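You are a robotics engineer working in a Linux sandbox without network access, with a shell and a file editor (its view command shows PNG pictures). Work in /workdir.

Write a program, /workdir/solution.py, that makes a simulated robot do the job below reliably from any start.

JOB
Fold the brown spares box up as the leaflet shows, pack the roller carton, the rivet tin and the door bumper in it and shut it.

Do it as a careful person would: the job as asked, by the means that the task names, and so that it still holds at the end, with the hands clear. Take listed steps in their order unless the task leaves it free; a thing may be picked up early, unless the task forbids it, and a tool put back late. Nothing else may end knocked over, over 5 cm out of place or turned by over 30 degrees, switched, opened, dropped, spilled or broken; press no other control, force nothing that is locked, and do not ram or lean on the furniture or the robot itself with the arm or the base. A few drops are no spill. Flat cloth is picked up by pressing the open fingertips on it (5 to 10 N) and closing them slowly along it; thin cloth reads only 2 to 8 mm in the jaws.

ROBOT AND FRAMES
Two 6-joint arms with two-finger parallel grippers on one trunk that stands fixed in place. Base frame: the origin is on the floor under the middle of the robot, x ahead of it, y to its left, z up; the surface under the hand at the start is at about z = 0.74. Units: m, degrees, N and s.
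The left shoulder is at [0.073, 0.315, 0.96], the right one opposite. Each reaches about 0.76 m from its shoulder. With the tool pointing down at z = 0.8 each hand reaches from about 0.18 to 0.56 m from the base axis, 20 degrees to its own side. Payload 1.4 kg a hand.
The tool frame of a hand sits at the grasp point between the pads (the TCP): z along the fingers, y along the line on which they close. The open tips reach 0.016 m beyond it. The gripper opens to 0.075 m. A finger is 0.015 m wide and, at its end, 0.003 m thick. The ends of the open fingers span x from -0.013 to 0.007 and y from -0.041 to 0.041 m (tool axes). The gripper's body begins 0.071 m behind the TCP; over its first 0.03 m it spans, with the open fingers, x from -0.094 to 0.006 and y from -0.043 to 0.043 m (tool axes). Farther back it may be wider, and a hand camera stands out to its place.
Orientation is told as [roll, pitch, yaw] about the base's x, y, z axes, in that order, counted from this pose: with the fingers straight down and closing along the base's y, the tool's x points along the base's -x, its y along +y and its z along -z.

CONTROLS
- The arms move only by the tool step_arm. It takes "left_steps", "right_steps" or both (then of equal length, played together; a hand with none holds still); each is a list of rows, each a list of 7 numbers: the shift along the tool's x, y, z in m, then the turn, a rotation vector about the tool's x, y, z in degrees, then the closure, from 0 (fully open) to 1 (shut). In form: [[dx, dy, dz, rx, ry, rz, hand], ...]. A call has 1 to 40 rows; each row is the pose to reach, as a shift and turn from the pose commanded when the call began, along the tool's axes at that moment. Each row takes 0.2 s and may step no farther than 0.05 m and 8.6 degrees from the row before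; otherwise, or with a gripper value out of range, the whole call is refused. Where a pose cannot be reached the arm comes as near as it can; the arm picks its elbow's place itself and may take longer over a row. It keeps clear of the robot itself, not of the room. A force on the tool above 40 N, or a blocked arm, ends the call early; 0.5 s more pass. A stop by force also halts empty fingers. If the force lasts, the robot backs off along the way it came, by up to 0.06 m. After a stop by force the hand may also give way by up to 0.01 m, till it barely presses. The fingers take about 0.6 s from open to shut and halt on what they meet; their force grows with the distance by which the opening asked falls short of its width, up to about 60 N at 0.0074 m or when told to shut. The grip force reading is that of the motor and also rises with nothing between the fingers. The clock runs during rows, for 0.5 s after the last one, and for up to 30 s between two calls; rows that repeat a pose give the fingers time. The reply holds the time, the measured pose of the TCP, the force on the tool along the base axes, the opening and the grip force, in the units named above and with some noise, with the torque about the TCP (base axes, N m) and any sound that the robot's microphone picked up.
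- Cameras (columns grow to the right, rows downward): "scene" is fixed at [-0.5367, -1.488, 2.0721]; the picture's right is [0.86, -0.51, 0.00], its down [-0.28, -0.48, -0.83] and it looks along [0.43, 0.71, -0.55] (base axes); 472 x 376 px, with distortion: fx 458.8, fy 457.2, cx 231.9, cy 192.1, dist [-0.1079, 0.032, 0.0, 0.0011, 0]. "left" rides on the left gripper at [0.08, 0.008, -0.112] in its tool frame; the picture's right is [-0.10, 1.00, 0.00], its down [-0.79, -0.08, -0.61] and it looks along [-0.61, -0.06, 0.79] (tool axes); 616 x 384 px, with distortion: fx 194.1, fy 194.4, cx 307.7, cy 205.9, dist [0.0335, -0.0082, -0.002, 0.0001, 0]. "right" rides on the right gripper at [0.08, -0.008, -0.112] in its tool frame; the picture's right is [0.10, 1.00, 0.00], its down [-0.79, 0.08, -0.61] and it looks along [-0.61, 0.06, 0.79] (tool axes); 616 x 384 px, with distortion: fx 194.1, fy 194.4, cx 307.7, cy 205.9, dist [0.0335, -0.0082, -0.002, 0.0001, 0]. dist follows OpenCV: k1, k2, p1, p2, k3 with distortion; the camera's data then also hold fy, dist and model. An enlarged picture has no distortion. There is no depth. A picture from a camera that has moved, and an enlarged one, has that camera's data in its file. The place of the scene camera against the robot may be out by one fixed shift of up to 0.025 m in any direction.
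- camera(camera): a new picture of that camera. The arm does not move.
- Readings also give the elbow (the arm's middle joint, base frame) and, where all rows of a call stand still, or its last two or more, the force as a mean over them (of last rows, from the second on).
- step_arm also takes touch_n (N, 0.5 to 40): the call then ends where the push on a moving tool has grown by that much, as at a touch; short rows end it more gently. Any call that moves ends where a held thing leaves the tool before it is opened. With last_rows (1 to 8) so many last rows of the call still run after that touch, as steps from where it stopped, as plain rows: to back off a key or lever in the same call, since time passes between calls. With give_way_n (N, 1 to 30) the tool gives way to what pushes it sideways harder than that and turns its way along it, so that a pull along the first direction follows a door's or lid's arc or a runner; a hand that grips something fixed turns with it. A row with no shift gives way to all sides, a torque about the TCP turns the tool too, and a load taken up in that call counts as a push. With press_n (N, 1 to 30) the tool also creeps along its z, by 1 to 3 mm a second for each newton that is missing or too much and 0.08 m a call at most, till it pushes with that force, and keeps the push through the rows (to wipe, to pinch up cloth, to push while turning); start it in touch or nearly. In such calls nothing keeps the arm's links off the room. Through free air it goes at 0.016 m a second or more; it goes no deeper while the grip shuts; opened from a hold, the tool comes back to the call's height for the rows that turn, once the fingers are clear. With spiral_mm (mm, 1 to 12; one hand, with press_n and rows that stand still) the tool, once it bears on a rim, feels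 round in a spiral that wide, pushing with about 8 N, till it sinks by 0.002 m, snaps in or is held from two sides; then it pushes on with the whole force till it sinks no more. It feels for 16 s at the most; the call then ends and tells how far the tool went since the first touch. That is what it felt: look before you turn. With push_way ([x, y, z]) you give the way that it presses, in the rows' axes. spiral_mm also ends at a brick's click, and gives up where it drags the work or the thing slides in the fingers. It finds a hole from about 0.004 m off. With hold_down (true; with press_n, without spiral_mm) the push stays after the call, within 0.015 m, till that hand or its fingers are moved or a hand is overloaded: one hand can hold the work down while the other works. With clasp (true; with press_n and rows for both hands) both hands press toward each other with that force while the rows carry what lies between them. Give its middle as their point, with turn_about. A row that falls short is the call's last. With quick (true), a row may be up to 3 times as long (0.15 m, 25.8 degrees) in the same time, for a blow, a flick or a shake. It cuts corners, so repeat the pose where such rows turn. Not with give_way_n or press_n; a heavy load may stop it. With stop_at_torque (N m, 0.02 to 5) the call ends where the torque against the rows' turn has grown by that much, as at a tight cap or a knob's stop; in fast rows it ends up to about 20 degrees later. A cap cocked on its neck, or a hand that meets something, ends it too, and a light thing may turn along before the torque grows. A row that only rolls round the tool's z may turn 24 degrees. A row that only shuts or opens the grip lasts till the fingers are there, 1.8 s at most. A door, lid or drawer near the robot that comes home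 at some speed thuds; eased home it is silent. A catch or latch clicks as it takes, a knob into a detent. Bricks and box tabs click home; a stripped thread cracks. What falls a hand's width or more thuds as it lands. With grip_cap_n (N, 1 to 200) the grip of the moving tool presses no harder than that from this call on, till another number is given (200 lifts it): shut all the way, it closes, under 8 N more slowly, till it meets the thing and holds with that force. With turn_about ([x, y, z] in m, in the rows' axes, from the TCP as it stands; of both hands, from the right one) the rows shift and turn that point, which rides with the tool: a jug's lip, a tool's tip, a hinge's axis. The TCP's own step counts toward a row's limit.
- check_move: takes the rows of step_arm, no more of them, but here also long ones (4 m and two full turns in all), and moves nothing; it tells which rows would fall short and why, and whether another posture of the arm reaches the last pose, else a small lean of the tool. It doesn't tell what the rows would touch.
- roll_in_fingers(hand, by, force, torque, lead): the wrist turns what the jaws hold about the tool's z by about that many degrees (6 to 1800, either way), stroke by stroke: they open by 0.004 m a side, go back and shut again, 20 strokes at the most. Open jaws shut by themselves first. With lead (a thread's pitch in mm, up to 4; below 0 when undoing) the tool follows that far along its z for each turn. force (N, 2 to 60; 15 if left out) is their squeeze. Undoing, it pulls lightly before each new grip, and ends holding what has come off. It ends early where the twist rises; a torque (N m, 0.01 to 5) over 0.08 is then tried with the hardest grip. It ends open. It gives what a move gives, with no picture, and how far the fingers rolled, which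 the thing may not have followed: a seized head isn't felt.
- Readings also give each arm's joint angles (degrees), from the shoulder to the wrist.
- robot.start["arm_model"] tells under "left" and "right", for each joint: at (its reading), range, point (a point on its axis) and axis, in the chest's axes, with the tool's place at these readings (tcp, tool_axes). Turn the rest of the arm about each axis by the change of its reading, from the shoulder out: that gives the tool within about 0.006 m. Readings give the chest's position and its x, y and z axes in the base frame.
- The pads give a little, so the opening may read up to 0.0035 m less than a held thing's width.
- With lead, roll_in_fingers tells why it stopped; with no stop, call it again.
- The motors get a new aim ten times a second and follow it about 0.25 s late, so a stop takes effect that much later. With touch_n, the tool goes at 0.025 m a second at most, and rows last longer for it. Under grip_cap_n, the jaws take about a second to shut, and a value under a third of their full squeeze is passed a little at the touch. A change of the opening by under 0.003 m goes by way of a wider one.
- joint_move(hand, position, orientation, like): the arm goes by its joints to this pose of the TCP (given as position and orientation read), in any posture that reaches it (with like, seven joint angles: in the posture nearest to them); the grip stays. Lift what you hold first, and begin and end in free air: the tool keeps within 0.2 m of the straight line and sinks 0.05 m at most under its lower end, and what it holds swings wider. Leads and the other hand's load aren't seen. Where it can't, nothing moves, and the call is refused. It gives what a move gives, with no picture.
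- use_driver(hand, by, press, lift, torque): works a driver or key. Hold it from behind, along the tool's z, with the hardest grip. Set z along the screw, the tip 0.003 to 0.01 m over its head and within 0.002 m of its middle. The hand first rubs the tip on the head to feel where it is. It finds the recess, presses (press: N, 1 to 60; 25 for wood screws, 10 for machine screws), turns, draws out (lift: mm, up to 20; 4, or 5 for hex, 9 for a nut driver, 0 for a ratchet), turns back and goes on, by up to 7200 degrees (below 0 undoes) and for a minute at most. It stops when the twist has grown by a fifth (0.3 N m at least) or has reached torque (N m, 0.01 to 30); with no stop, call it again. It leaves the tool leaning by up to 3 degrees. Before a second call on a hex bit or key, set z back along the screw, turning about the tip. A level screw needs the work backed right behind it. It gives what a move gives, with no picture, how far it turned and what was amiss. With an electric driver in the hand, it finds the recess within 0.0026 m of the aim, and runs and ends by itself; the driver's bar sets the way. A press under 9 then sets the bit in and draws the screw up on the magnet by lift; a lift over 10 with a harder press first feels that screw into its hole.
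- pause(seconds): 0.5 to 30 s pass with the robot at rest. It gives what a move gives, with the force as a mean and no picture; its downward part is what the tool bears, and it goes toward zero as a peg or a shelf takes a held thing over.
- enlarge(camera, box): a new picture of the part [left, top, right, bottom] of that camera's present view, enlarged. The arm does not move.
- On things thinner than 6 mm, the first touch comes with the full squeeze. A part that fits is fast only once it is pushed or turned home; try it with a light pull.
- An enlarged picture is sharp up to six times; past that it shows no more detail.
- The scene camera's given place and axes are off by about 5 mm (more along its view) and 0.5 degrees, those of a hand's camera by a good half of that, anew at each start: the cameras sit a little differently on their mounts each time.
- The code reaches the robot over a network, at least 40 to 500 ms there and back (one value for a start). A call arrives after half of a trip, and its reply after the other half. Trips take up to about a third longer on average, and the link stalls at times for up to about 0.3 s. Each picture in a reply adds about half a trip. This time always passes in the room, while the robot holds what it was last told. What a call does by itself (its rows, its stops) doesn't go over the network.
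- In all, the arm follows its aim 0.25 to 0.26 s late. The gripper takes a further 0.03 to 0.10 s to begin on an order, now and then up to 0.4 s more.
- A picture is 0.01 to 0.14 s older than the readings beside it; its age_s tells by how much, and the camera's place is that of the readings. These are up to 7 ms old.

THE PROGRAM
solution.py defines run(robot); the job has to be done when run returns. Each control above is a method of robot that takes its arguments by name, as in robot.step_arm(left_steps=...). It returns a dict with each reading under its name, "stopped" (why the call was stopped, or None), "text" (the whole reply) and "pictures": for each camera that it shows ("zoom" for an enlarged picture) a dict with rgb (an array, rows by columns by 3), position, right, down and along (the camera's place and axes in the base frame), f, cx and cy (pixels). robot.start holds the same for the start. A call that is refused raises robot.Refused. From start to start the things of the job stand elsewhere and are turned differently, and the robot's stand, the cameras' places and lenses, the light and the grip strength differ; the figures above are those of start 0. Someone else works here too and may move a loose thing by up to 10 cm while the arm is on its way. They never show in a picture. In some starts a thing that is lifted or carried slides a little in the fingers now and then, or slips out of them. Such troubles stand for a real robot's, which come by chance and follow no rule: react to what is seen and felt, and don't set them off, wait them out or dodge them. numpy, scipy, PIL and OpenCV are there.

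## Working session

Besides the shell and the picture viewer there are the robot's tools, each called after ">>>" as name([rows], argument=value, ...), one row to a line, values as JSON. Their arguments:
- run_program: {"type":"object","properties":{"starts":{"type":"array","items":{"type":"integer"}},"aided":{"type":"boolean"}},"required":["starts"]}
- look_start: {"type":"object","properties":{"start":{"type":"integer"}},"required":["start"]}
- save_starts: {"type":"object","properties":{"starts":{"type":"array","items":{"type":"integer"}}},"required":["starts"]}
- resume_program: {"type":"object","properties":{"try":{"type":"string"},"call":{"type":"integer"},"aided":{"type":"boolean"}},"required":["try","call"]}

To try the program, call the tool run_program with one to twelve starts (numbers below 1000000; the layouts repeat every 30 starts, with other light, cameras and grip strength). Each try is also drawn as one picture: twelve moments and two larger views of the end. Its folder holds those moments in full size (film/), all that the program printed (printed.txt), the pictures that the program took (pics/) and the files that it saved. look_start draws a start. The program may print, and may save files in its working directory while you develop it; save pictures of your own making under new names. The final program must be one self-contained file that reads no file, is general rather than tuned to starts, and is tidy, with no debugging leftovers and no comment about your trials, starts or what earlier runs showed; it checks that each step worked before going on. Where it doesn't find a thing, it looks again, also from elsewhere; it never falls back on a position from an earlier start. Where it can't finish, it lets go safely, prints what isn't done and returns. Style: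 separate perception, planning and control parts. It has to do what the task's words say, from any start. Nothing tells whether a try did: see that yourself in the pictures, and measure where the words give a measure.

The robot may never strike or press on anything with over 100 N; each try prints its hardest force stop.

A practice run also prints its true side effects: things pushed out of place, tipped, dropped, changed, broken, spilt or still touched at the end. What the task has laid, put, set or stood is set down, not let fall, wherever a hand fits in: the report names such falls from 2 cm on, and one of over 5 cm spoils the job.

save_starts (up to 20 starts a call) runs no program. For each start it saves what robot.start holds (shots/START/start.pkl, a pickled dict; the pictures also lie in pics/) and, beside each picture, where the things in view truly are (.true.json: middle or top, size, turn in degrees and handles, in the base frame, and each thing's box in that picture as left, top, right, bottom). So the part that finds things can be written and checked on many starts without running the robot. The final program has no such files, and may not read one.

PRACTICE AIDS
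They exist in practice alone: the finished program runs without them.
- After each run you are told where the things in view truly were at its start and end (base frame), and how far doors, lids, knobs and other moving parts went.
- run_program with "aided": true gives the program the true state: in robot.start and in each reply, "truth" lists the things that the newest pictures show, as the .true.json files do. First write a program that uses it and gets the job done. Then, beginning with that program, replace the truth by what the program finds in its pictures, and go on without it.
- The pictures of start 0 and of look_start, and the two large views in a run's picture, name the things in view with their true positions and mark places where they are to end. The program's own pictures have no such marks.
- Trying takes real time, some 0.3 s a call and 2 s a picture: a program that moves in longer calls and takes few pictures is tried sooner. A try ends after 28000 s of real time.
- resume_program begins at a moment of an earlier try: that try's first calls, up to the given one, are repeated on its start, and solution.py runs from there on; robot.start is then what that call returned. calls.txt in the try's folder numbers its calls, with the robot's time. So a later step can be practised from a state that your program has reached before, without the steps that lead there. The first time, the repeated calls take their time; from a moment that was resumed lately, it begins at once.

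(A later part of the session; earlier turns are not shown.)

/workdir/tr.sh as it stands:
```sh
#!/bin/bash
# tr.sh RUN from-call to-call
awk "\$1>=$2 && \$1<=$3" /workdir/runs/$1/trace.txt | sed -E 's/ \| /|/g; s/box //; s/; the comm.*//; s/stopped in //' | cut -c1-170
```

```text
truly, parts that move: brown spares box wall top turns from 90 (shut) to 0 (open) degrees: -0 at the start, -0 to 97 on the way, 81.9 at the end; brown spares box inner wall turns from 90 (shut) to 0 (open) degrees: -0 at the start, -0.1 to 102.7 on the way, 98.2 at the end; brown spares box back wall turns from 90 (shut) to 0 (open) degrees: -0 at the start, -0.9 to 90.5 on the way, 88.2 at the end; brown spares box front wall turns from 90 (shut) to 0 (open) degrees: -0 at the start, -0.2 to 95.1 on the way, 89.6 at the end; brown spares box lid turns from 90 (shut) to 0 (open) degrees: 0 at the start, -2.2 to 94.5 on the way, 94.5 at the end; brown spares box right back ear turns from 90 (shut) to 0 (open) degrees: 0 at the start, -1.9 to 151.3 on the way, 90.4 at the end; brown spares box left front ear turns from 90 (shut) to 0 (open) degrees: -0 at the start, -4.2 to 133.9 on the way, 89.6 at the end; brown spares box right lid wing turns from 90 (shut) to 0 (open) degrees: 0 at the start, 0 to 143.7 on the way, 88.1 at the end
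finished 900.5 front=90/90 top=71/82 inner=104/98 back=97/88 lid=82/94 flap=84/84 side+=87/90 front ear+=83/90 back ear+=86/90 wing+=86/88 side-=87/90 front ear-=83/90 back ear-=86/90 wing-=82/88

start 67: the program ran to its end; ended at 922 s after 330 calls; force stops 0; side effects: none; picture: runs/079_start67/film.png
truly, at the start (base frame, m): brown spares box middle [0.452, 0.001, 0.741], turned 173.0 degrees; roller carton middle [0.432, 0.239, 0.751], turned 137.0 degrees; brown spares box inside top [0.452, -0.001, 0.743], turned 173.0 degrees; rivet tin middle [0.436, 0.351, 0.75], turned -103.0 degrees; door bumper middle [0.469, -0.365, 0.75], turned -42.0 degrees; brown spares box right lid wing middle [0.321, -0.189, 0.741], turned to 0.0 degrees (shut 90.0, open 0.0); brown spares box right front ear middle [0.348, 0.117, 0.741], turned to -0.0 degrees (shut 90.0, open 0.0); brown spares box lid middle [0.428, -0.199, 0.741], turned to 0.0 degrees (shut 90.0, open 0.0); brown spares box right back ear middle [0.323, -0.087, 0.741], turned to 0.0 degrees (shut 90.0, open 0.0); brown spares box back wall middle [0.44, -0.102, 0.741], turned to -0.0 degrees (shut 90.0, open 0.0); brown spares box inner wall middle [0.472, 0.162, 0.741], turned to -0.0 degrees (shut 90.0, open 0.0); brown spares box wall top middle [0.469, 0.133, 0.741], turned to -0.0 degrees (shut 90.0, open 0.0); brown spares box front wall middle [0.465, 0.103, 0.741], turned to -0.0 degrees (shut 90.0, open 0.0); brown spares box lid flap middle [0.416, -0.292, 0.741], turned to 0.0 degrees (shut 90.0, open 0.0); brown spares box right side middle [0.335, 0.015, 0.741], turned to 0.0 degrees (shut 90.0, open 0.0); brown spares box left lid wing middle [0.534, -0.215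, 0.741], turned to 0.0 degrees (shut 90.0, open 0.0)
truly, at the end (base frame, m): brown spares box inside top [0.374, 0.075, 0.743], turned 179.0 degrees; brown spares box wall top middle [0.375, 0.151, 0.795], turned to 80.9 degrees (shut 90.0, open 0.0); brown spares box front wall middle [0.375, 0.154, 0.768], turned to 89.5 degrees (shut 90.0, open 0.0); brown spares box inner wall middle [0.374, 0.147, 0.769], turned to 98.2 degrees (shut 90.0, open 0.0); brown spares box lid flap middle [0.374, 0.143, 0.766], turned to 87.4 degrees (shut 90.0, open 0.0); brown spares box lid middle [0.374, 0.072, 0.791], turned to 92.7 degrees (shut 90.0, open 0.0); brown spares box right lid wing middle [0.286, 0.075, 0.771], turned to 88.0 degrees (shut 90.0, open 0.0); brown spares box right side middle [0.282, 0.078, 0.768], turned to 89.5 degrees (shut 90.0, open 0.0); brown spares box left side middle [0.465, 0.076, 0.768], turned to 89.5 degrees (shut 90.0, open 0.0); brown spares box back wall middle [0.373, 0.0, 0.768], turned to 89.9 degrees (shut 90.0, open 0.0); grey care caddy middle [0.455, 0.591, 0.756], turned -90.0 degrees; leaflet middle [0.713, -0.101, 0.885], turned -91.0 degrees
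truly, parts that move: brown spares box right lid wing turns from 90 (shut) to 0 (open) degrees: 0 at the start, 0 to 147.8 on the way, 88 at the end; brown spares box right front ear turns from 90 (shut) to 0 (open) degrees: -0 at the start, -1.4 to 134.3 on the way, 89.6 at the end; brown spares box lid turns from 90 (shut) to 0 (open) degrees: 0 at the start, -1.8 to 92.7 on the way, 92.7 at the end; brown spares box right back ear turns from 90 (shut) to 0 (open) degrees: 0 at the start, -1.4 to 152 on the way, 89.6 at the end; brown spares box back wall turns from 90 (shut) to 0 (open) degrees: -0 at the start, -0.7 to 90.5 on the way, 89.9 at the end; brown spares box inner wall turns from 90 (shut) to 0 (open) degrees: -0 at the start, -0 to 102.7 on the way, 98.2 at the end; brown spares box wall top turns from 90 (shut) to 0 (open) degrees: -0 at the start, -0 to 97.2 on the way, 80.9 at the end; brown spares box front wall turns from 90 (shut) to 0 (open) degrees: -0 at the start, -0.2 to 95 on the way, 89.5 at the end
finished 902.7 front=89/90 top=80/81 inner=97/98 back=98/90 lid=80/93 flap=84/87 side+=87/90 front ear+=82/90 back ear+=85/90 wing+=85/88 side-=88/90 front ear-=82/90 back ear-=85/90 wing-=86/88

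start 68: the program ran to its end; ended at 1033 s after 369 calls; force stops 0; side effects: none; picture: runs/079_start68/film.png
truly, at the start (base frame, m): brown spares box middle [0.44, -0.082, 0.741], turned 167.0 degrees; roller carton middle [0.356, 0.158, 0.751], turned 7.0 degrees; brown spares box inside top [0.44, -0.083, 0.743], turned 167.0 degrees; rivet tin middle [0.595, 0.172, 0.75], turned -131.0 degrees; door bumper middle [0.42, -0.512, 0.75], turned 54.0 degrees; brown spares box right back ear middle [0.302, -0.155, 0.741], turned to 0.0 degrees (shut 90.0, open 0.0); brown spares box right lid wing middle [0.289, -0.256, 0.741], turned to 0.0 degrees (shut 90.0, open 0.0); brown spares box back wall middle [0.417, -0.182, 0.741], turned to -0.0 degrees (shut 90.0, open 0.0); brown spares box lid middle [0.394, -0.278, 0.741], turned to -0.0 degrees (shut 90.0, open 0.0); brown spares box right side middle [0.325, -0.055, 0.741], turned to 0.0 degrees (shut 90.0, open 0.0); brown spares box lid flap middle [0.373, -0.369, 0.741], turned to 0.0 degrees (shut 90.0, open 0.0); brown spares box left lid wing middle [0.498, -0.305, 0.741], turned to 0.0 degrees (shut 90.0, open 0.0); brown spares box left back ear middle [0.532, -0.208, 0.741], turned to 0.0 degrees (shut 90.0, open 0.0); brown spares box left side middle [0.555, -0.108, 0.741], turned to 0.0 degrees (shut 90.0, open 0.0); brown spares box right front ear middle [0.349, 0.045, 0.741], turned to -0.0 degrees (shut 90.0, open 0.0); grey care caddy middle [0.455, 0.491, 0.756], turned -90.0 degrees
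truly, at the end (base frame, m): brown spares box wall top middle [0.373, 0.136, 0.795], turned to 81.7 degrees (shut 90.0, open 0.0); brown spares box front wall middle [0.373, 0.139, 0.768], turned to 89.6 degrees (shut 90.0, open 0.0); brown spares box inner wall middle [0.373, 0.133, 0.769], turned to 97.9 degrees (shut 90.0, open 0.0); brown spares box lid flap middle [0.373, 0.128, 0.766], turned to 85.2 degrees (shut 90.0, open 0.0); brown spares box lid middle [0.372, 0.056, 0.791], turned to 94.2 degrees (shut 90.0, open 0.0); brown spares box right side middle [0.28, 0.064, 0.768], turned to 89.7 degrees (shut 90.0, open 0.0); brown spares box right lid wing middle [0.284, 0.06, 0.771], turned to 88.1 degrees (shut 90.0, open 0.0); brown spares box left side middle [0.464, 0.061, 0.768], turned to 89.7 degrees (shut 90.0, open 0.0); grey care caddy middle [0.455, 0.491, 0.756], turned -90.0 degrees; brown spares box back wall middle [0.371, -0.015, 0.768], turned to 88.4 degrees (shut 90.0, open 0.0); leaflet middle [0.709, -0.219, 0.885], turned -88.0 degrees
truly, parts that move: brown spares box right back ear turns from 90 (shut) to 0 (open) degrees: 0 at the start, -0.3 to 151.3 on the way, 90.6 at the end; brown spares box right lid wing turns from 90 (shut) to 0 (open) degrees: 0 at the start, 0 to 148.1 on the way, 88.1 at the end; brown spares box back wall turns from 90 (shut) to 0 (open) degrees: -0 at the start, -1 to 90.5 on the way, 88.4 at the end; brown spares box lid turns from 90 (shut) to 0 (open) degrees: -0 at the start, -0.7 to 94.2 on the way, 94.2 at the end; brown spares box right side turns from 90 (shut) to 0 (open) degrees: 0 at the start, 0 to 134.3 on the way, 89.7 at the end; brown spares box lid flap turns from 90 (shut) to 0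 (open) degrees: 0 at the start, 0 to 109.1 on the way, 85.2 at the end; brown spares box left lid wing turns from 90 (shut) to 0 (open) degrees: 0 at the start, 0 to 124.7 on the way, 88.1 at the end; brown spares box left back ear turns from 90 (shut) to 0 (open) degrees: 0 at the start, -2.1 to 151.5 on the way, 90.6 at the end
lifting the edge of the side-: a move was cut short (left hand out of reach, approached as far as the arm can: row 13 (row 13: the arm would meet the robot's body; short by 0.003 m and 1.0 degrees))
   strain [-0.   0.7 -2.4  1.8 -0.2 -0.1]
finished 1013.0 front=89/90 top=77/82 inner=98/98 back=91/88 lid=94/94 flap=86/85 side+=87/90 front ear+=84/90 back ear+=86/91 wing+=85/88 side-=87/90 front ear-=82/90 back ear-=85/91 wing-=85/88

start 70: the program ran to its end; ended at 935 s after 349 calls; force stops 0; side effects: none; picture: runs/079_start70/film.png
truly, at the start (base frame, m): brown spares box middle [0.362, 0.024, 0.741], turned 169.0 degrees; roller carton middle [0.4, 0.404, 0.751], turned -26.0 degrees; brown spares box inside top [0.361, 0.022, 0.743], turned 169.0 degrees; rivet tin middle [0.49, 0.319, 0.75], turned -178.0 degrees; door bumper middle [0.335, -0.389, 0.75], turned 24.0 degrees; brown spares box inner wall middle [0.394, 0.183, 0.741], turned to -0.0 degrees (shut 90.0, open 0.0); brown spares box wall top middle [0.388, 0.155, 0.741], turned to -0.0 degrees (shut 90.0, open 0.0); brown spares box right front ear middle [0.266, 0.148, 0.741], turned to -0.0 degrees (shut 90.0, open 0.0); brown spares box front wall middle [0.382, 0.125, 0.741], turned to -0.0 degrees (shut 90.0, open 0.0); brown spares box right back ear middle [0.226, -0.053, 0.741], turned to 0.0 degrees (shut 90.0, open 0.0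); brown spares box back wall middle [0.341, -0.077, 0.741], turned to -0.0 degrees (shut 90.0, open 0.0); brown spares box right side middle [0.246, 0.048, 0.741], turned to 0.0 degrees (shut 90.0, open 0.0); brown spares box right lid wing middle [0.216, -0.155, 0.741], turned to 0.0 degrees (shut 90.0, open 0.0); brown spares box lid middle [0.322, -0.173, 0.741], turned to 0.0 degrees (shut 90.0, open 0.0); brown spares box left front ear middle [0.498, 0.101, 0.741], turned to -0.0 degrees (shut 90.0, open 0.0); brown spares box left back ear middle [0.457, -0.1, 0.741], turned to 0.0 degrees (shut 90.0, open 0.0)
truly, at the end (base frame, m): brown spares box wall top middle [0.352, 0.142, 0.795], turned to 80.7 degrees (shut 90.0, open 0.0); brown spares box front wall middle [0.352, 0.146, 0.768], turned to 89.6 degrees (shut 90.0, open 0.0); brown spares box inner wall middle [0.352, 0.139, 0.769], turned to 98.7 degrees (shut 90.0, open 0.0); brown spares box lid flap middle [0.352, 0.134, 0.766], turned to 85.4 degrees (shut 90.0, open 0.0); brown spares box lid middle [0.354, 0.062, 0.791], turned to 94.2 degrees (shut 90.0, open 0.0); brown spares box right side middle [0.263, 0.066, 0.768], turned to 89.6 degrees (shut 90.0, open 0.0); brown spares box right lid wing middle [0.267, 0.062, 0.771], turned to 88.1 degrees (shut 90.0, open 0.0); brown spares box left side middle [0.446, 0.072, 0.768], turned to 89.6 degrees (shut 90.0, open 0.0); brown spares box back wall middle [0.357, -0.008, 0.768], turned to 88.5 degrees (shut 90.0, open 0.0); strike plunger middle [0.275, -0.595, 0.745], turned -87.0 degrees; leaflet middle [0.606, 0.052, 0.885], turned -87.0 degrees; drive hub middle [0.278, -0.645, 0.748], turned -95.0 degrees; detent block middle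 [0.345, -0.67, 0.747], turned -86.0 degrees
truly, parts that move: brown spares box inner wall turns from 90 (shut) to 0 (open) degrees: -0 at the start, -0 to 102.1 on the way, 98.7 at the end; brown spares box wall top turns from 90 (shut) to 0 (open) degrees: -0 at the start, -0 to 97 on the way, 80.7 at the end; brown spares box right front ear turns from 90 (shut) to 0 (open) degrees: -0 at the start, -1.8 to 134.7 on the way, 89.6 at the end; brown spares box front wall turns from 90 (shut) to 0 (open) degrees: -0 at the start, -0.3 to 94.6 on the way, 89.6 at the end; brown spares box right back ear turns from 90 (shut) to 0 (open) degrees: 0 at the start, -1.8 to 151.2 on the way, 89.5 at the end; brown spares box back wall turns from 90 (shut) to 0 (open) degrees: -0 at the start, -0.6 to 90.5 on the way, 88.5 at the end; brown spares box right side turns from 90 (shut) to 0 (open) degrees: 0 at the start, 0 to 135.3 on the way, 89.6 at the end; brown spares box right lid wing turns from 90 (shut) to 0 (open) degrees: 0 at the start, 0 to 146.9 on the way, 88.1 at the end
packing the roller carton: a move was cut short (stopped in row 11 (left hand): the held thing left the tool; the commanded pose is now the measured one)
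finished 911.2 front=89/90 top=78/81 inner=98/99 back=96/88 lid=89/94 flap=84/85 side+=87/90 front ear+=84/90 back ear+=86/90 wing+=85/88 side-=87/90 front ear-=84/90 back ear-=87/90 wing-=85/88

start 73: the program ran to its end; ended at 1032 s after 357 calls; force stops 0; side effects: none; picture: runs/079_start73/film.png
truly, at the start (base frame, m): brown spares box middle [0.374, -0.032, 0.741], turned 161.0 degrees; roller carton middle [0.361, 0.262, 0.751], turned -31.0 degrees; brown spares box inside top [0.373, -0.033, 0.743], turned 161.0 degrees; rivet tin middle [0.458, 0.249, 0.75], turned -120.0 degrees; door bumper middle [0.388, -0.428, 0.75], turned 64.0 degrees; brown spares box back wall middle [0.34, -0.129, 0.741], turned to -0.0 degrees (shut 90.0, open 0.0); brown spares box lid middle [0.309, -0.222, 0.741], turned to -0.0 degrees (shut 90.0, open 0.0); brown spares box left back ear middle [0.452, -0.167, 0.741], turned to 0.0 degrees (shut 90.0, open 0.0); brown spares box left lid wing middle [0.409, -0.26, 0.741], turned to 0.0 degrees (shut 90.0, open 0.0); brown spares box right front ear middle [0.295, 0.104, 0.741], turned to -0.0 degrees (shut 90.0, open 0.0); brown spares box right back ear middle [0.229, -0.09, 0.741], turned to 0.0 degrees (shut 90.0, open 0.0); brown spares box right lid wing middle [0.206, -0.19, 0.741], turned to 0.0 degrees (shut 90.0, open 0.0); brown spares box left side middle [0.486, -0.07, 0.741], turned to -0.0 degrees (shut 90.0, open 0.0); brown spares box lid flap middle [0.278, -0.31, 0.741], turned to 0.0 degrees (shut 90.0, open 0.0); brown spares box inner wall middle [0.427, 0.122, 0.741], turned to -0.0 degrees (shut 90.0, open 0.0); brown spares box wall top middle [0.417, 0.094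, 0.741], turned to -0.0 degrees (shut 90.0, open 0.0)
truly, at the end (base frame, m): brown spares box wall top middle [0.372, 0.148, 0.795], turned to 81.5 degrees (shut 90.0, open 0.0); brown spares box front wall middle [0.372, 0.151, 0.768], turned to 89.6 degrees (shut 90.0, open 0.0); brown spares box inner wall middle [0.372, 0.144, 0.769], turned to 98.3 degrees (shut 90.0, open 0.0); brown spares box lid flap middle [0.372, 0.14, 0.766], turned to 84.1 degrees (shut 90.0, open 0.0); brown spares box lid middle [0.372, 0.067, 0.791], turned to 94.9 degrees (shut 90.0, open 0.0); brown spares box right side middle [0.28, 0.074, 0.768], turned to 89.7 degrees (shut 90.0, open 0.0); brown spares box right lid wing middle [0.284, 0.07, 0.771], turned to 88.1 degrees (shut 90.0, open 0.0); brown spares box left side middle [0.464, 0.074, 0.768], turned to 89.7 degrees (shut 90.0, open 0.0); brown spares box back wall middle [0.372, -0.003, 0.768], turned to 87.8 degrees (shut 90.0, open 0.0); leaflet middle [0.654, -0.077, 0.885], turned -90.0 degrees; grey care caddy middle [0.405, 0.591, 0.756], turned -90.0 degrees
truly, parts that move: brown spares box back wall turns from 90 (shut) to 0 (open) degrees: -0 at the start, -2.1 to 90.5 on the way, 87.8 at the end; brown spares box lid turns from 90 (shut) to 0 (open) degrees: -0 at the start, -1.7 to 94.9 on the way, 94.9 at the end; brown spares box left back ear turns from 90 (shut) to 0 (open) degrees: 0 at the start, -2.7 to 151.2 on the way, 89.7 at the end; brown spares box left lid wing turns from 90 (shut) to 0 (open) degrees: 0 at the start, 0 to 131 on the way, 88.1 at the end; brown spares box right front ear turns from 90 (shut) to 0 (open) degrees: -0 at the start, -5.5 to 134.2 on the way, 89.6 at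 the end; brown spares box right back ear turns from 90 (shut) to 0 (open) degrees: 0 at the start, -5.4 to 151 on the way, 89.7 at the end; brown spares box right lid wing turns from 90 (shut) to 0 (open) degrees: 0 at the start, 0 to 146.3 on the way, 88.1 at the end; brown spares box left side turns from 90 (shut) to 0 (open) degrees: -0 at the start, -0 to 135.8 on the way, 89.7 at the end
packing the rivet tin: a move was cut short (stopped in row 13 (left hand): the held thing left the tool; the commanded pose is now the measured one)
finished 1006.5 front=90/90 top=79/82 inner=96/98 back=97/88 lid=86/95 flap=84/84 side+=87/90 front ear+=83/90 back ear+=86/90 wing+=86/88 side-=88/90 front ear-=83/90 back ear-=87/90 wing-=85/88

start 77: the program ran to its end; ended at 1095 s after 348 calls; force stops 0; side effects: none; picture: runs/079_start77/film.png
truly, at the start (base frame, m): brown spares box middle [0.416, -0.154, 0.741], turned 163.0 degrees; roller carton middle [0.281, 0.073, 0.751], turned 54.0 degrees; brown spares box inside top [0.415, -0.155, 0.743], turned 163.0 degrees; rivet tin middle [0.369, 0.146, 0.75], turned 2.0 degrees; door bumper middle [0.327, -0.58, 0.75], turned 71.0 degrees; brown spares box right front ear middle [0.333, -0.021, 0.741], turned to -0.0 degrees (shut 90.0, open 0.0); brown spares box right side middle [0.303, -0.119, 0.741], turned to 0.0 degrees (shut 90.0, open 0.0); brown spares box right back ear middle [0.273, -0.217, 0.741], turned to 0.0 degrees (shut 90.0, open 0.0); brown spares box right lid wing middle [0.254, -0.318, 0.741], turned to 0.0 degrees (shut 90.0, open 0.0); brown spares box front wall middle [0.446, -0.055, 0.741], turned to -0.0 degrees (shut 90.0, open 0.0); brown spares box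 wall top middle [0.455, -0.026, 0.741], turned to -0.0 degrees (shut 90.0, open 0.0); brown spares box back wall middle [0.386, -0.252, 0.741], turned to -0.0 degrees (shut 90.0, open 0.0); brown spares box inner wall middle [0.463, 0.002, 0.741], turned to -0.0 degrees (shut 90.0, open 0.0); brown spares box lid middle [0.357, -0.346, 0.741], turned to 0.0 degrees (shut 90.0, open 0.0); brown spares box lid flap middle [0.33, -0.435, 0.741], turned to 0.0 degrees (shut 90.0, open 0.0); brown spares box left lid wing middle [0.459, -0.381, 0.741], turned to 0.0 degrees (shut 90.0, open 0.0)
truly, at the end (base frame, m): brown spares box wall top middle [0.36, 0.146, 0.795], turned to 81.9 degrees (shut 90.0, open 0.0); brown spares box front wall middle [0.36, 0.149, 0.768], turned to 89.5 degrees (shut 90.0, open 0.0); brown spares box inner wall middle [0.36, 0.142, 0.769], turned to 97.3 degrees (shut 90.0, open 0.0); brown spares box lid flap middle [0.36, 0.138, 0.766], turned to 86.6 degrees (shut 90.0, open 0.0); brown spares box lid middle [0.362, 0.066, 0.791], turned to 93.4 degrees (shut 90.0, open 0.0); brown spares box right lid wing middle [0.274, 0.067, 0.771], turned to 88.1 degrees (shut 90.0, open 0.0); brown spares box right side middle [0.27, 0.07, 0.768], turned to 89.6 degrees (shut 90.0, open 0.0); brown spares box left side middle [0.453, 0.074, 0.768], turned to 89.6 degrees (shut 90.0, open 0.0); grey care caddy middle [0.405, 0.491, 0.756], turned -90.0 degrees; leaflet middle [0.652, -0.199, 0.885], turned -90.0 degrees; brown spares box back wall middle [0.363, -0.005, 0.768], turned to 89.2 degrees (shut 90.0, open 0.0)
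truly, parts that move: brown spares box right front ear turns from 90 (shut) to 0 (open) degrees: -0 at the start, -4.9 to 133.9 on the way, 89.6 at the end; brown spares box right side turns from 90 (shut) to 0 (open) degrees: 0 at the start, 0 to 137 on the way, 89.6 at the end; brown spares box right back ear turns from 90 (shut) to 0 (open) degrees: 0 at the start, -4.9 to 151.1 on the way, 89.6 at the end; brown spares box right lid wing turns from 90 (shut) to 0 (open) degrees: 0 at the start, 0 to 148.2 on the way, 88.1 at the end; brown spares box front wall turns from 90 (shut) to 0 (open) degrees: -0 at the start, -0.2 to 94.4 on the way, 89.5 at the end; brown spares box wall top turns from 90 (shut) to 0 (open) degrees: -0 at the start, -0 to 97.2 on the way, 81.9 at the end; brown spares box back wall turns from 90 (shut) to 0 (open) degrees: -0 at the start, -0.7 to 90.5 on the way, 89.2 at the end; brown spares box inner wall turns from 90 (shut) to 0 (open) degrees: -0 at the start, -0 to 100.9 on the way, 97.3 at the end
moving the door bumper aside: the door bumper is not where it was
   strain [ 0.3  1.2 -2.8  0.8 -0.3  0.4]
finished 1070.2 front=89/90 top=72/82 inner=103/97 back=99/89 lid=79/93 flap=84/87 side+=87/90 front ear+=83/90 back ear+=86/90 wing+=86/88 side-=87/90 front ear-=83/90 back ear-=86/90 wing-=91/88

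start 80: the program ran to its end; ended at 901 s after 330 calls; force stops 0; side effects: none; picture: runs/079_start80/film.png
truly, at the start (base frame, m): brown spares box middle [0.427, -0.011, 0.741], turned 170.0 degrees; roller carton middle [0.437, 0.292, 0.751], turned 117.0 degrees; brown spares box inside top [0.427, -0.013, 0.743], turned 170.0 degrees; rivet tin middle [0.338, 0.215, 0.75], turned 88.0 degrees; door bumper middle [0.522, -0.452, 0.75], turned -127.0 degrees; brown spares box right front ear middle [0.329, 0.11, 0.741], turned to -0.0 degrees (shut 90.0, open 0.0); brown spares box right side middle [0.311, 0.009, 0.741], turned to -0.0 degrees (shut 90.0, open 0.0); brown spares box front wall middle [0.445, 0.09, 0.741], turned to -0.0 degrees (shut 90.0, open 0.0); brown spares box wall top middle [0.451, 0.12, 0.741], turned to -0.0 degrees (shut 90.0, open 0.0); brown spares box inner wall middle [0.456, 0.149, 0.741], turned to -0.0 degrees (shut 90.0, open 0.0); brown spares box right lid wing middle [0.286, -0.194, 0.741], turned to 0.0 degrees (shut 90.0, open 0.0); brown spares box right back ear middle [0.293, -0.092, 0.741], turned to 0.0 degrees (shut 90.0, open 0.0); brown spares box lid middle [0.392, -0.21, 0.741], turned to -0.0 degrees (shut 90.0, open 0.0); brown spares box back wall middle [0.409, -0.113, 0.741], turned to -0.0 degrees (shut 90.0, open 0.0); brown spares box lid flap middle [0.376, -0.302, 0.741], turned to 0.0 degrees (shut 90.0, open 0.0); brown spares box left front ear middle [0.561, 0.069, 0.741], turned to -0.0 degrees (shut 90.0, open 0.0)
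truly, at the end (base frame, m): brown spares box wall top middle [0.376, 0.146, 0.795], turned to 80.6 degrees (shut 90.0, open 0.0); brown spares box front wall middle [0.376, 0.15, 0.768], turned to 89.5 degrees (shut 90.0, open 0.0); brown spares box inner wall middle [0.376, 0.143, 0.769], turned to 98.5 degrees (shut 90.0, open 0.0); brown spares box lid flap middle [0.376, 0.139, 0.766], turned to 86.2 degrees (shut 90.0, open 0.0); brown spares box lid middle [0.375, 0.067, 0.791], turned to 93.7 degrees (shut 90.0, open 0.0); brown spares box right side middle [0.283, 0.075, 0.768], turned to 89.7 degrees (shut 90.0, open 0.0); brown spares box right lid wing middle [0.287, 0.071, 0.771], turned to 88.1 degrees (shut 90.0, open 0.0); brown spares box left side middle [0.466, 0.071, 0.768], turned to 89.7 degrees (shut 90.0, open 0.0); brown spares box back wall middle [0.373, -0.004, 0.768], turned to 88.9 degrees (shut 90.0, open 0.0); grey care caddy middle [0.455, 0.591, 0.756], turned -90.0 degrees; leaflet middle [0.702, -0.076, 0.885], turned -91.0 degrees
truly, parts that move: brown spares box right front ear turns from 90 (shut) to 0 (open) degrees: -0 at the start, -1 to 134.1 on the way, 89.6 at the end; brown spares box right side turns from 90 (shut) to 0 (open) degrees: -0 at the start, -0 to 134.7 on the way, 89.7 at the end; brown spares box front wall turns from 90 (shut) to 0 (open) degrees: -0 at the start, -0.2 to 95.1 on the way, 89.5 at the end; brown spares box wall top turns from 90 (shut) to 0 (open) degrees: -0 at the start, -0 to 97.1 on the way, 80.6 at the end; brown spares box inner wall turns from 90 (shut) to 0 (open) degrees: -0 at the start, -0 to 102.4 on the way, 98.5 at the end; brown spares box right lid wing turns from 90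 (shut) to 0 (open) degrees: 0 at the start, 0 to 146.7 on the way, 88.1 at the end; brown spares box right back ear turns from 90 (shut) to 0 (open) degrees: 0 at the start, -1 to 151.3 on the way, 91.3 at the end; brown spares box lid turns from 90 (shut) to 0 (open) degrees: -0 at the start, -1.8 to 93.7 on the way, 93.7 at the end
finished 878.5 front=89/90 top=79/81 inner=96/98 back=97/89 lid=91/94 flap=84/86 side+=87/90 front ear+=84/90 back ear+=85/91 wing+=86/88 side-=87/90 front ear-=85/90 back ear-=85/91 wing-=85/88
```

```bash
cd /workdir && cat lg.sh tc.sh && cat runs/079_start89/log.txt | head -150
```

```text
#!/bin/bash
# compact log: lg.sh RUN [from-stage [to-stage]] ; V=1 shows good pictures too
sed -n "/^## s${2:-[0-9]*} /,/^## s${3:-99} /p" /workdir/runs/$1/log.txt | { [ -n "$V" ] && cat || grep -vE 'pic .* (0\.[7-9]|1\.0)[0-9]/[0-9]+ d -?[0-5] -?[0-5] -?[0-2]$'; } | sed -E 's/^ +//; s/^pic //; s/ d 0 0 0//; s/ cpu [0-9]+//; s/ the / /g; s/; the commanded.*//; s/fit True //; s/(front|back) ear.=8[0-9].(8[7-9]|90) ?//g; s/(roller|rivet|door) //; s/ ov 0.9. sh 0.9.//;s/ z 0.75[0-9]?$//' | tr '\n' ';' | sed 's/;## /\n/g'; echo
#!/bin/bash
# tc.sh RUN a b COLS...: compact trace with chosen crease columns (1 front 2 top 3 inner 4 back 5 lid 6 flap 7 side+ 8 fe+ 9 be+ 10 wing+ 11 side- 12 fe- 13 be- 14 wing-)
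r=$1;a=$2;b=$3;shift 3
./tr.sh $r $a $b | sed -E 's/ err [^|]*\|/|/; s/ op 0//g' | awk -F'|' -v C="$*" '{n=split($NF,a," "); m=split(C,c," "); r=""; for(i=1;i<=m;i++)r=r" "a[c[i]]; for(i=15;i<=n&&i<24;i++)r=r" "a[i]; $NF=r; print}' OFS='|'
## s0 call 0 cpu 1
   pic 6 r 0.91/332 d -12 7 -1
   pic 2 r 0.93/314 d 4 1 0
   pic 10 r 0.95/239 d 0 -1 -1
   pic 1 l 0.92/273 d 20 15 -7
   pic 5 l 0.88/192 d -4 -6 1
   roller carton 420 270 ov 0.87 sh 0.87 err -18 13 3 z 0.751
   rivet tin 230 136 ov 0.92 sh 0.92 err -14 7 0 z 0.75
   door bumper 326 -439 ov 0.87 sh 0.87 err 9 12 5 z 0.75
   pic 13 l 0.96/273 d 0 2 0
   pic 15 l 0.93/245 d 2 -2 0
   pic 17 l 0.94/263 d 0 1 0
   pic 19 l 0.95/233 d 2 -3 -1
   pic 21 l 0.89/121 d 0 -1 1
   pic 24 r 0.93/278 d 0 0 -1
   pic 26 r 0.99/156 d -1 0 0
   pic 28 r 0.94/161 d -2 0 -1
   pic 30 r 0.95/130 d 1 -1 0
   pic 32 r 0.90/124 d -1 1 0
   pic 40 r 0.95/240 d 1 -3 0
   pic 39 l 0.95/266 d -2 2 0
   pic 36 r 0.94/258 d 1 2 -1
   pic 35 l 0.94/206 d 1 -1 0
  fit True box 364 -68 -7 err -8 13 2.3 
   roller carton 421 273 ov 0.89 sh 0.82 err -17 16 3 z 0.751
   rivet tin 231 137 ov 0.93 sh 0.93 err -13 8 0 z 0.75
   door bumper 327 -437 ov 0.85 sh 0.86 err 10 14 7 z 0.75
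room 175 685 525 -545 405 -305 155
gauge [-6.5 14.2  0. ] [-0.   0.   2.3]
## s1 call 40 cpu 20
# moving the rivet tin aside 40 t68
   pic 43 l 0.91/96 d -1 2 -1
   rivet tin 244 128 ov 0.92 sh 0.92 err 0 -1 0 z 0.75
   pic 47 l 0.89/135 d 0 -1 0
   rivet tin 348 326 ov 0.93 sh 0.93 err -1 -2 0 z 0.75
# moving the door bumper aside 47 t102
   pic 50 r 0.96/230 d -3 0 -1
   door bumper 319 -452 ov 0.94 sh 0.98 err 2 -1 -1 z 0.75
   pic 55 r 0.10/166 d 1 0 0
   door bumper 360 -13 ov 0.95 sh 0.97 err 1 2 1 z 0.753
# moving the door bumper aside 55 t130
   pic 58 l 0.17/177 d 1 0 0
   door bumper 360 -17 ov 0.94 sh 0.95 err 1 -2 -1 z 0.753
   pic 63 l 0.22/50 d 0 0 0
   door bumper 533 336 ov 0.93 sh 0.94 err 6 1 2 z 0.75
## s2 call 63 cpu 32
# lifting the edge of the inner 63 t159
# sliding the box 63 t159
   pic 68 l 0.25/232 d 0 0 0
   pic 69 r 0.19/236 d 0 0 0
!! sliding the box: the box is not as it was
   pic 79 r 0.96/284 d 1 -2 0
   pic 78 l 0.98/280 d -1 2 0
   pic 75 r 0.90/229 d 1 2 0
   pic 74 l 0.93/253 d 1 0 0
  fit True box 370 12 -6 err -1 1 0.2 
   roller carton 440 257 ov 0.90 sh 0.86 err 2 0 1 z 0.751
   rivet tin 348 326 ov 0.88 sh 0.88 err -1 -2 0 z 0.75
   door bumper 529 330 ov 0.87 sh 0.97 err 2 -5 -0 z 0.75
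# sliding the box 79 t190
   pic 84 l 0.93/236 d -1 1 0
   pic 85 r 0.94/234 d -2 -1 0
   pic 91 l 0.91/234 d 2 -2 -1
   pic 92 r 0.93/234 d 1 2 -1
  fit True box 354 -28 -2 err 0 0 0.1 
   pic 95 l 0.92/146 d 0 0 1
   pic 99 l 0.95/137 d 2 -2 -1
   pic 100 r 0.98/287 d 1 0 0
  fit True box 354 -26 -2 err 0 1 0.0 inner=10/6
## s3 call 100 cpu 47
# folding the side+ 100 t235
# lifting the edge of the side+ 100 t235
   pic 103 r 0.90/140 d -1 0 0
   pic 107 l 0.97/218 d 2 -3 0
   pic 108 r 0.93/151 d -2 3 0
  fit True box 358 -25 -2 err 1 0 0.2 side+=1/0
# lifting the edge of the side+ 108 t255
   pic 110 r 0.88/137 d 0 0 0
   pic 114 l 0.97/219 d 2 1 0
   pic 115 r 0.92/153 d -1 1 0
  fit True box 360 -25 -2 err 1 0 0.2 side+=-1/0
# lifting the edge of the side+ 115 t272
   pic 117 r 0.86/139 d -1 0 0
   pic 121 l 0.95/219 d 0 0 0
   pic 122 r 0.90/152 d 0 1 0
  fit True box 366 -24 -2 err 1 0 0.2 side+=-1/0
# lifting the edge of the side+ 122 t287
# sliding the box 122 t287
   pic 127 l 0.92/238 d 1 2 0
   pic 128 r 0.92/232 d -1 -1 0
   pic 133 l 0.89/237 d 1 -3 -1
   pic 134 r 0.90/236 d 1 2 0
  fit True box 353 -32 -2 err 0 0 0.0 
   pic 137 r 0.95/137 d 1 -1 0
   pic 141 l 0.97/216 d 0 -1 1
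   pic 142 r 0.94/148 d -1 1 0
  fit True box 357 -31 -2 err 1 0 0.3 side+=-0/1
# lifting the edge of the side+ 142 t325
   pic 144 r 0.87/135 d 0 0 0
   pic 148 l 0.96/217 d 2 -1 0
   pic 149 r 0.89/151 d -1 1 0
  fit True box 359 -31 -2 err 1 0 0.2 side+=-2/0
# lifting the edge of the side+ 149 t340
   pic 151 r 0.89/136 d -1 0 0
   pic 155 l 0.96/217 d -2 -1 0
   pic 156 r 0.91/152 d 0 0 1
  fit True box 364 -30 -2 err 0 0 0.2 side+=-2/0
!! folding the side+: lifting the edge of the side+ did not work
   pic 165 r 0.95/256 d 2 -2 0
   pic 164 l 0.96/277 d -2 2 0
   pic 161 r 0.93/257 d 0 1 0
   pic 160 l 0.96/229 d 0 1 0
  fit True box 364 -30 -2 err -1 -1 0.1 side+=-1/0
   roller carton 440 254 ov 0.91 sh 0.84 err 2 -3 1 z 0.751
   rivet tin 348 327 ov 0.87 sh 0.87 err -1 -1 0 z 0.75
   door bumper 527 331 ov 0.85 sh 0.97 err 0 -4 -0 z 0.75
# folding the side+ 165 t375
!! STOPPED at 3 fold the sides lifting the edge of the side+
```

```bash
cd /workdir && grep -n "s10" -A60 runs/079_start78/log.txt | head -90; grep -n "room\|gauge" runs/079_start78/log.txt
```

```text
160:## s10 call 253 cpu 106
161-# raising the back wall 253 t588
162-# lifting the edge of the flap 253 t588
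163-# sliding the box 253 t588
164-   pic 257 l 0.92/150 d 2 1 1
165-   pic 258 r 0.89/124 d -2 0 0
166-   pic 262 l 0.85/169 d 1 -1 0
167-   pic 263 r 0.76/127 d 0 0 -1
168-  fit True box 373 61 1 err 2 -1 0.1 front ear+=84/90 front ear-=84/90
169-# sliding the box 263 t618
170-   pic 266 l 0.84/166 d 1 1 1
171-   pic 267 r 0.77/128 d -1 -1 0
172-   pic 271 l 0.85/164 d 1 0 -1
173-   pic 272 r 0.83/127 d 2 1 0
174-  fit True box 374 72 0 err 1 -1 0.4 front ear+=84/90 front ear-=84/90
175-   pic 275 r 0.87/142 d 0 1 1
176-   pic 279 l 0.83/177 d 3 0 0
177-   pic 280 r 0.87/133 d 0 2 0
178-  fit True box 374 68 0 err 1 0 0.2 flap=13/13 front ear+=84/90 front ear-=84/90
179-!! raising the back wall: the hands have no room to work
180-   pic 289 r 0.89/221 d -1 -1 0
181-   pic 288 l 0.86/190 d -2 3 0
182-   pic 285 r 0.91/200 d 1 0 0
183-   pic 284 l 0.85/155 d 1 0 0
184-  fit True box 374 68 0 err 0 0 0.3 back=-1/-0 lid=1/0 flap=13/13 front ear+=84/90 front ear-=84/90
185-   roller carton 484 412 ov 0.93 sh 0.87 err 3 0 1 z 0.751
186-   door bumper 375 393 ov 0.75 sh 0.88 err -1 -3 -2 z 0.75
187-   rivet tin 412 441 ov 0.88 sh 0.88 err 1 -5 0 z 0.75
188-# raising the back wall 293 t694
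189-!! raising the back wall: the hands have no room to work
190-   pic 301 r 0.90/222 d 0 0 0
191-   pic 300 l 0.85/191 d -2 1 0
192-   pic 297 r 0.91/171 d 0 0 0
193-   pic 296 l 0.81/113 d 1 -1 0
194-  fit True box 374 68 0 err -1 0 0.3 back=-2/-0 lid=1/0 flap=12/13 front ear+=84/90 front ear-=84/90
195-   roller carton 485 411 ov 0.91 sh 0.91 err 4 -1 -1 z 0.751
196-   rivet tin 412 444 ov 0.86 sh 0.86 err 1 -2 0 z 0.75
197-   door bumper 375 392 ov 0.78 sh 0.87 err -1 -4 -0 z 0.75
198-# raising the back wall 301 t708
199-!! raising the back wall: the hands have no room to work
200-   pic 309 r 0.90/220 d 1 -1 0
201-   pic 308 l 0.85/191 d 0 2 0
202-   pic 305 r 0.88/172 d 1 1 0
203-   pic 304 l 0.81/113 d 1 -1 0
204-  fit True box 374 68 0 err 0 0 0.2 back=-2/-0 lid=1/0 flap=12/13 front ear+=84/90 front ear-=84/90
205-   roller carton 484 412 ov 0.92 sh 0.92 err 3 0 -1 z 0.751
206-   rivet tin 411 445 ov 0.88 sh 0.88 err 0 -1 0 z 0.75
207-   door bumper 374 393 ov 0.83 sh 0.88 err -2 -3 -4 z 0.75
208-!! STOPPED at 10 raise the back wall raising the back wall
35:room 280 780 640 -385 540 -120 335
36:gauge [-4.4  1.   0. ] [0.  0.  0.2]
179:!! raising the back wall: the hands have no room to work
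189:!! raising the back wall: the hands have no room to work
199:!! raising the back wall: the hands have no room to work
```

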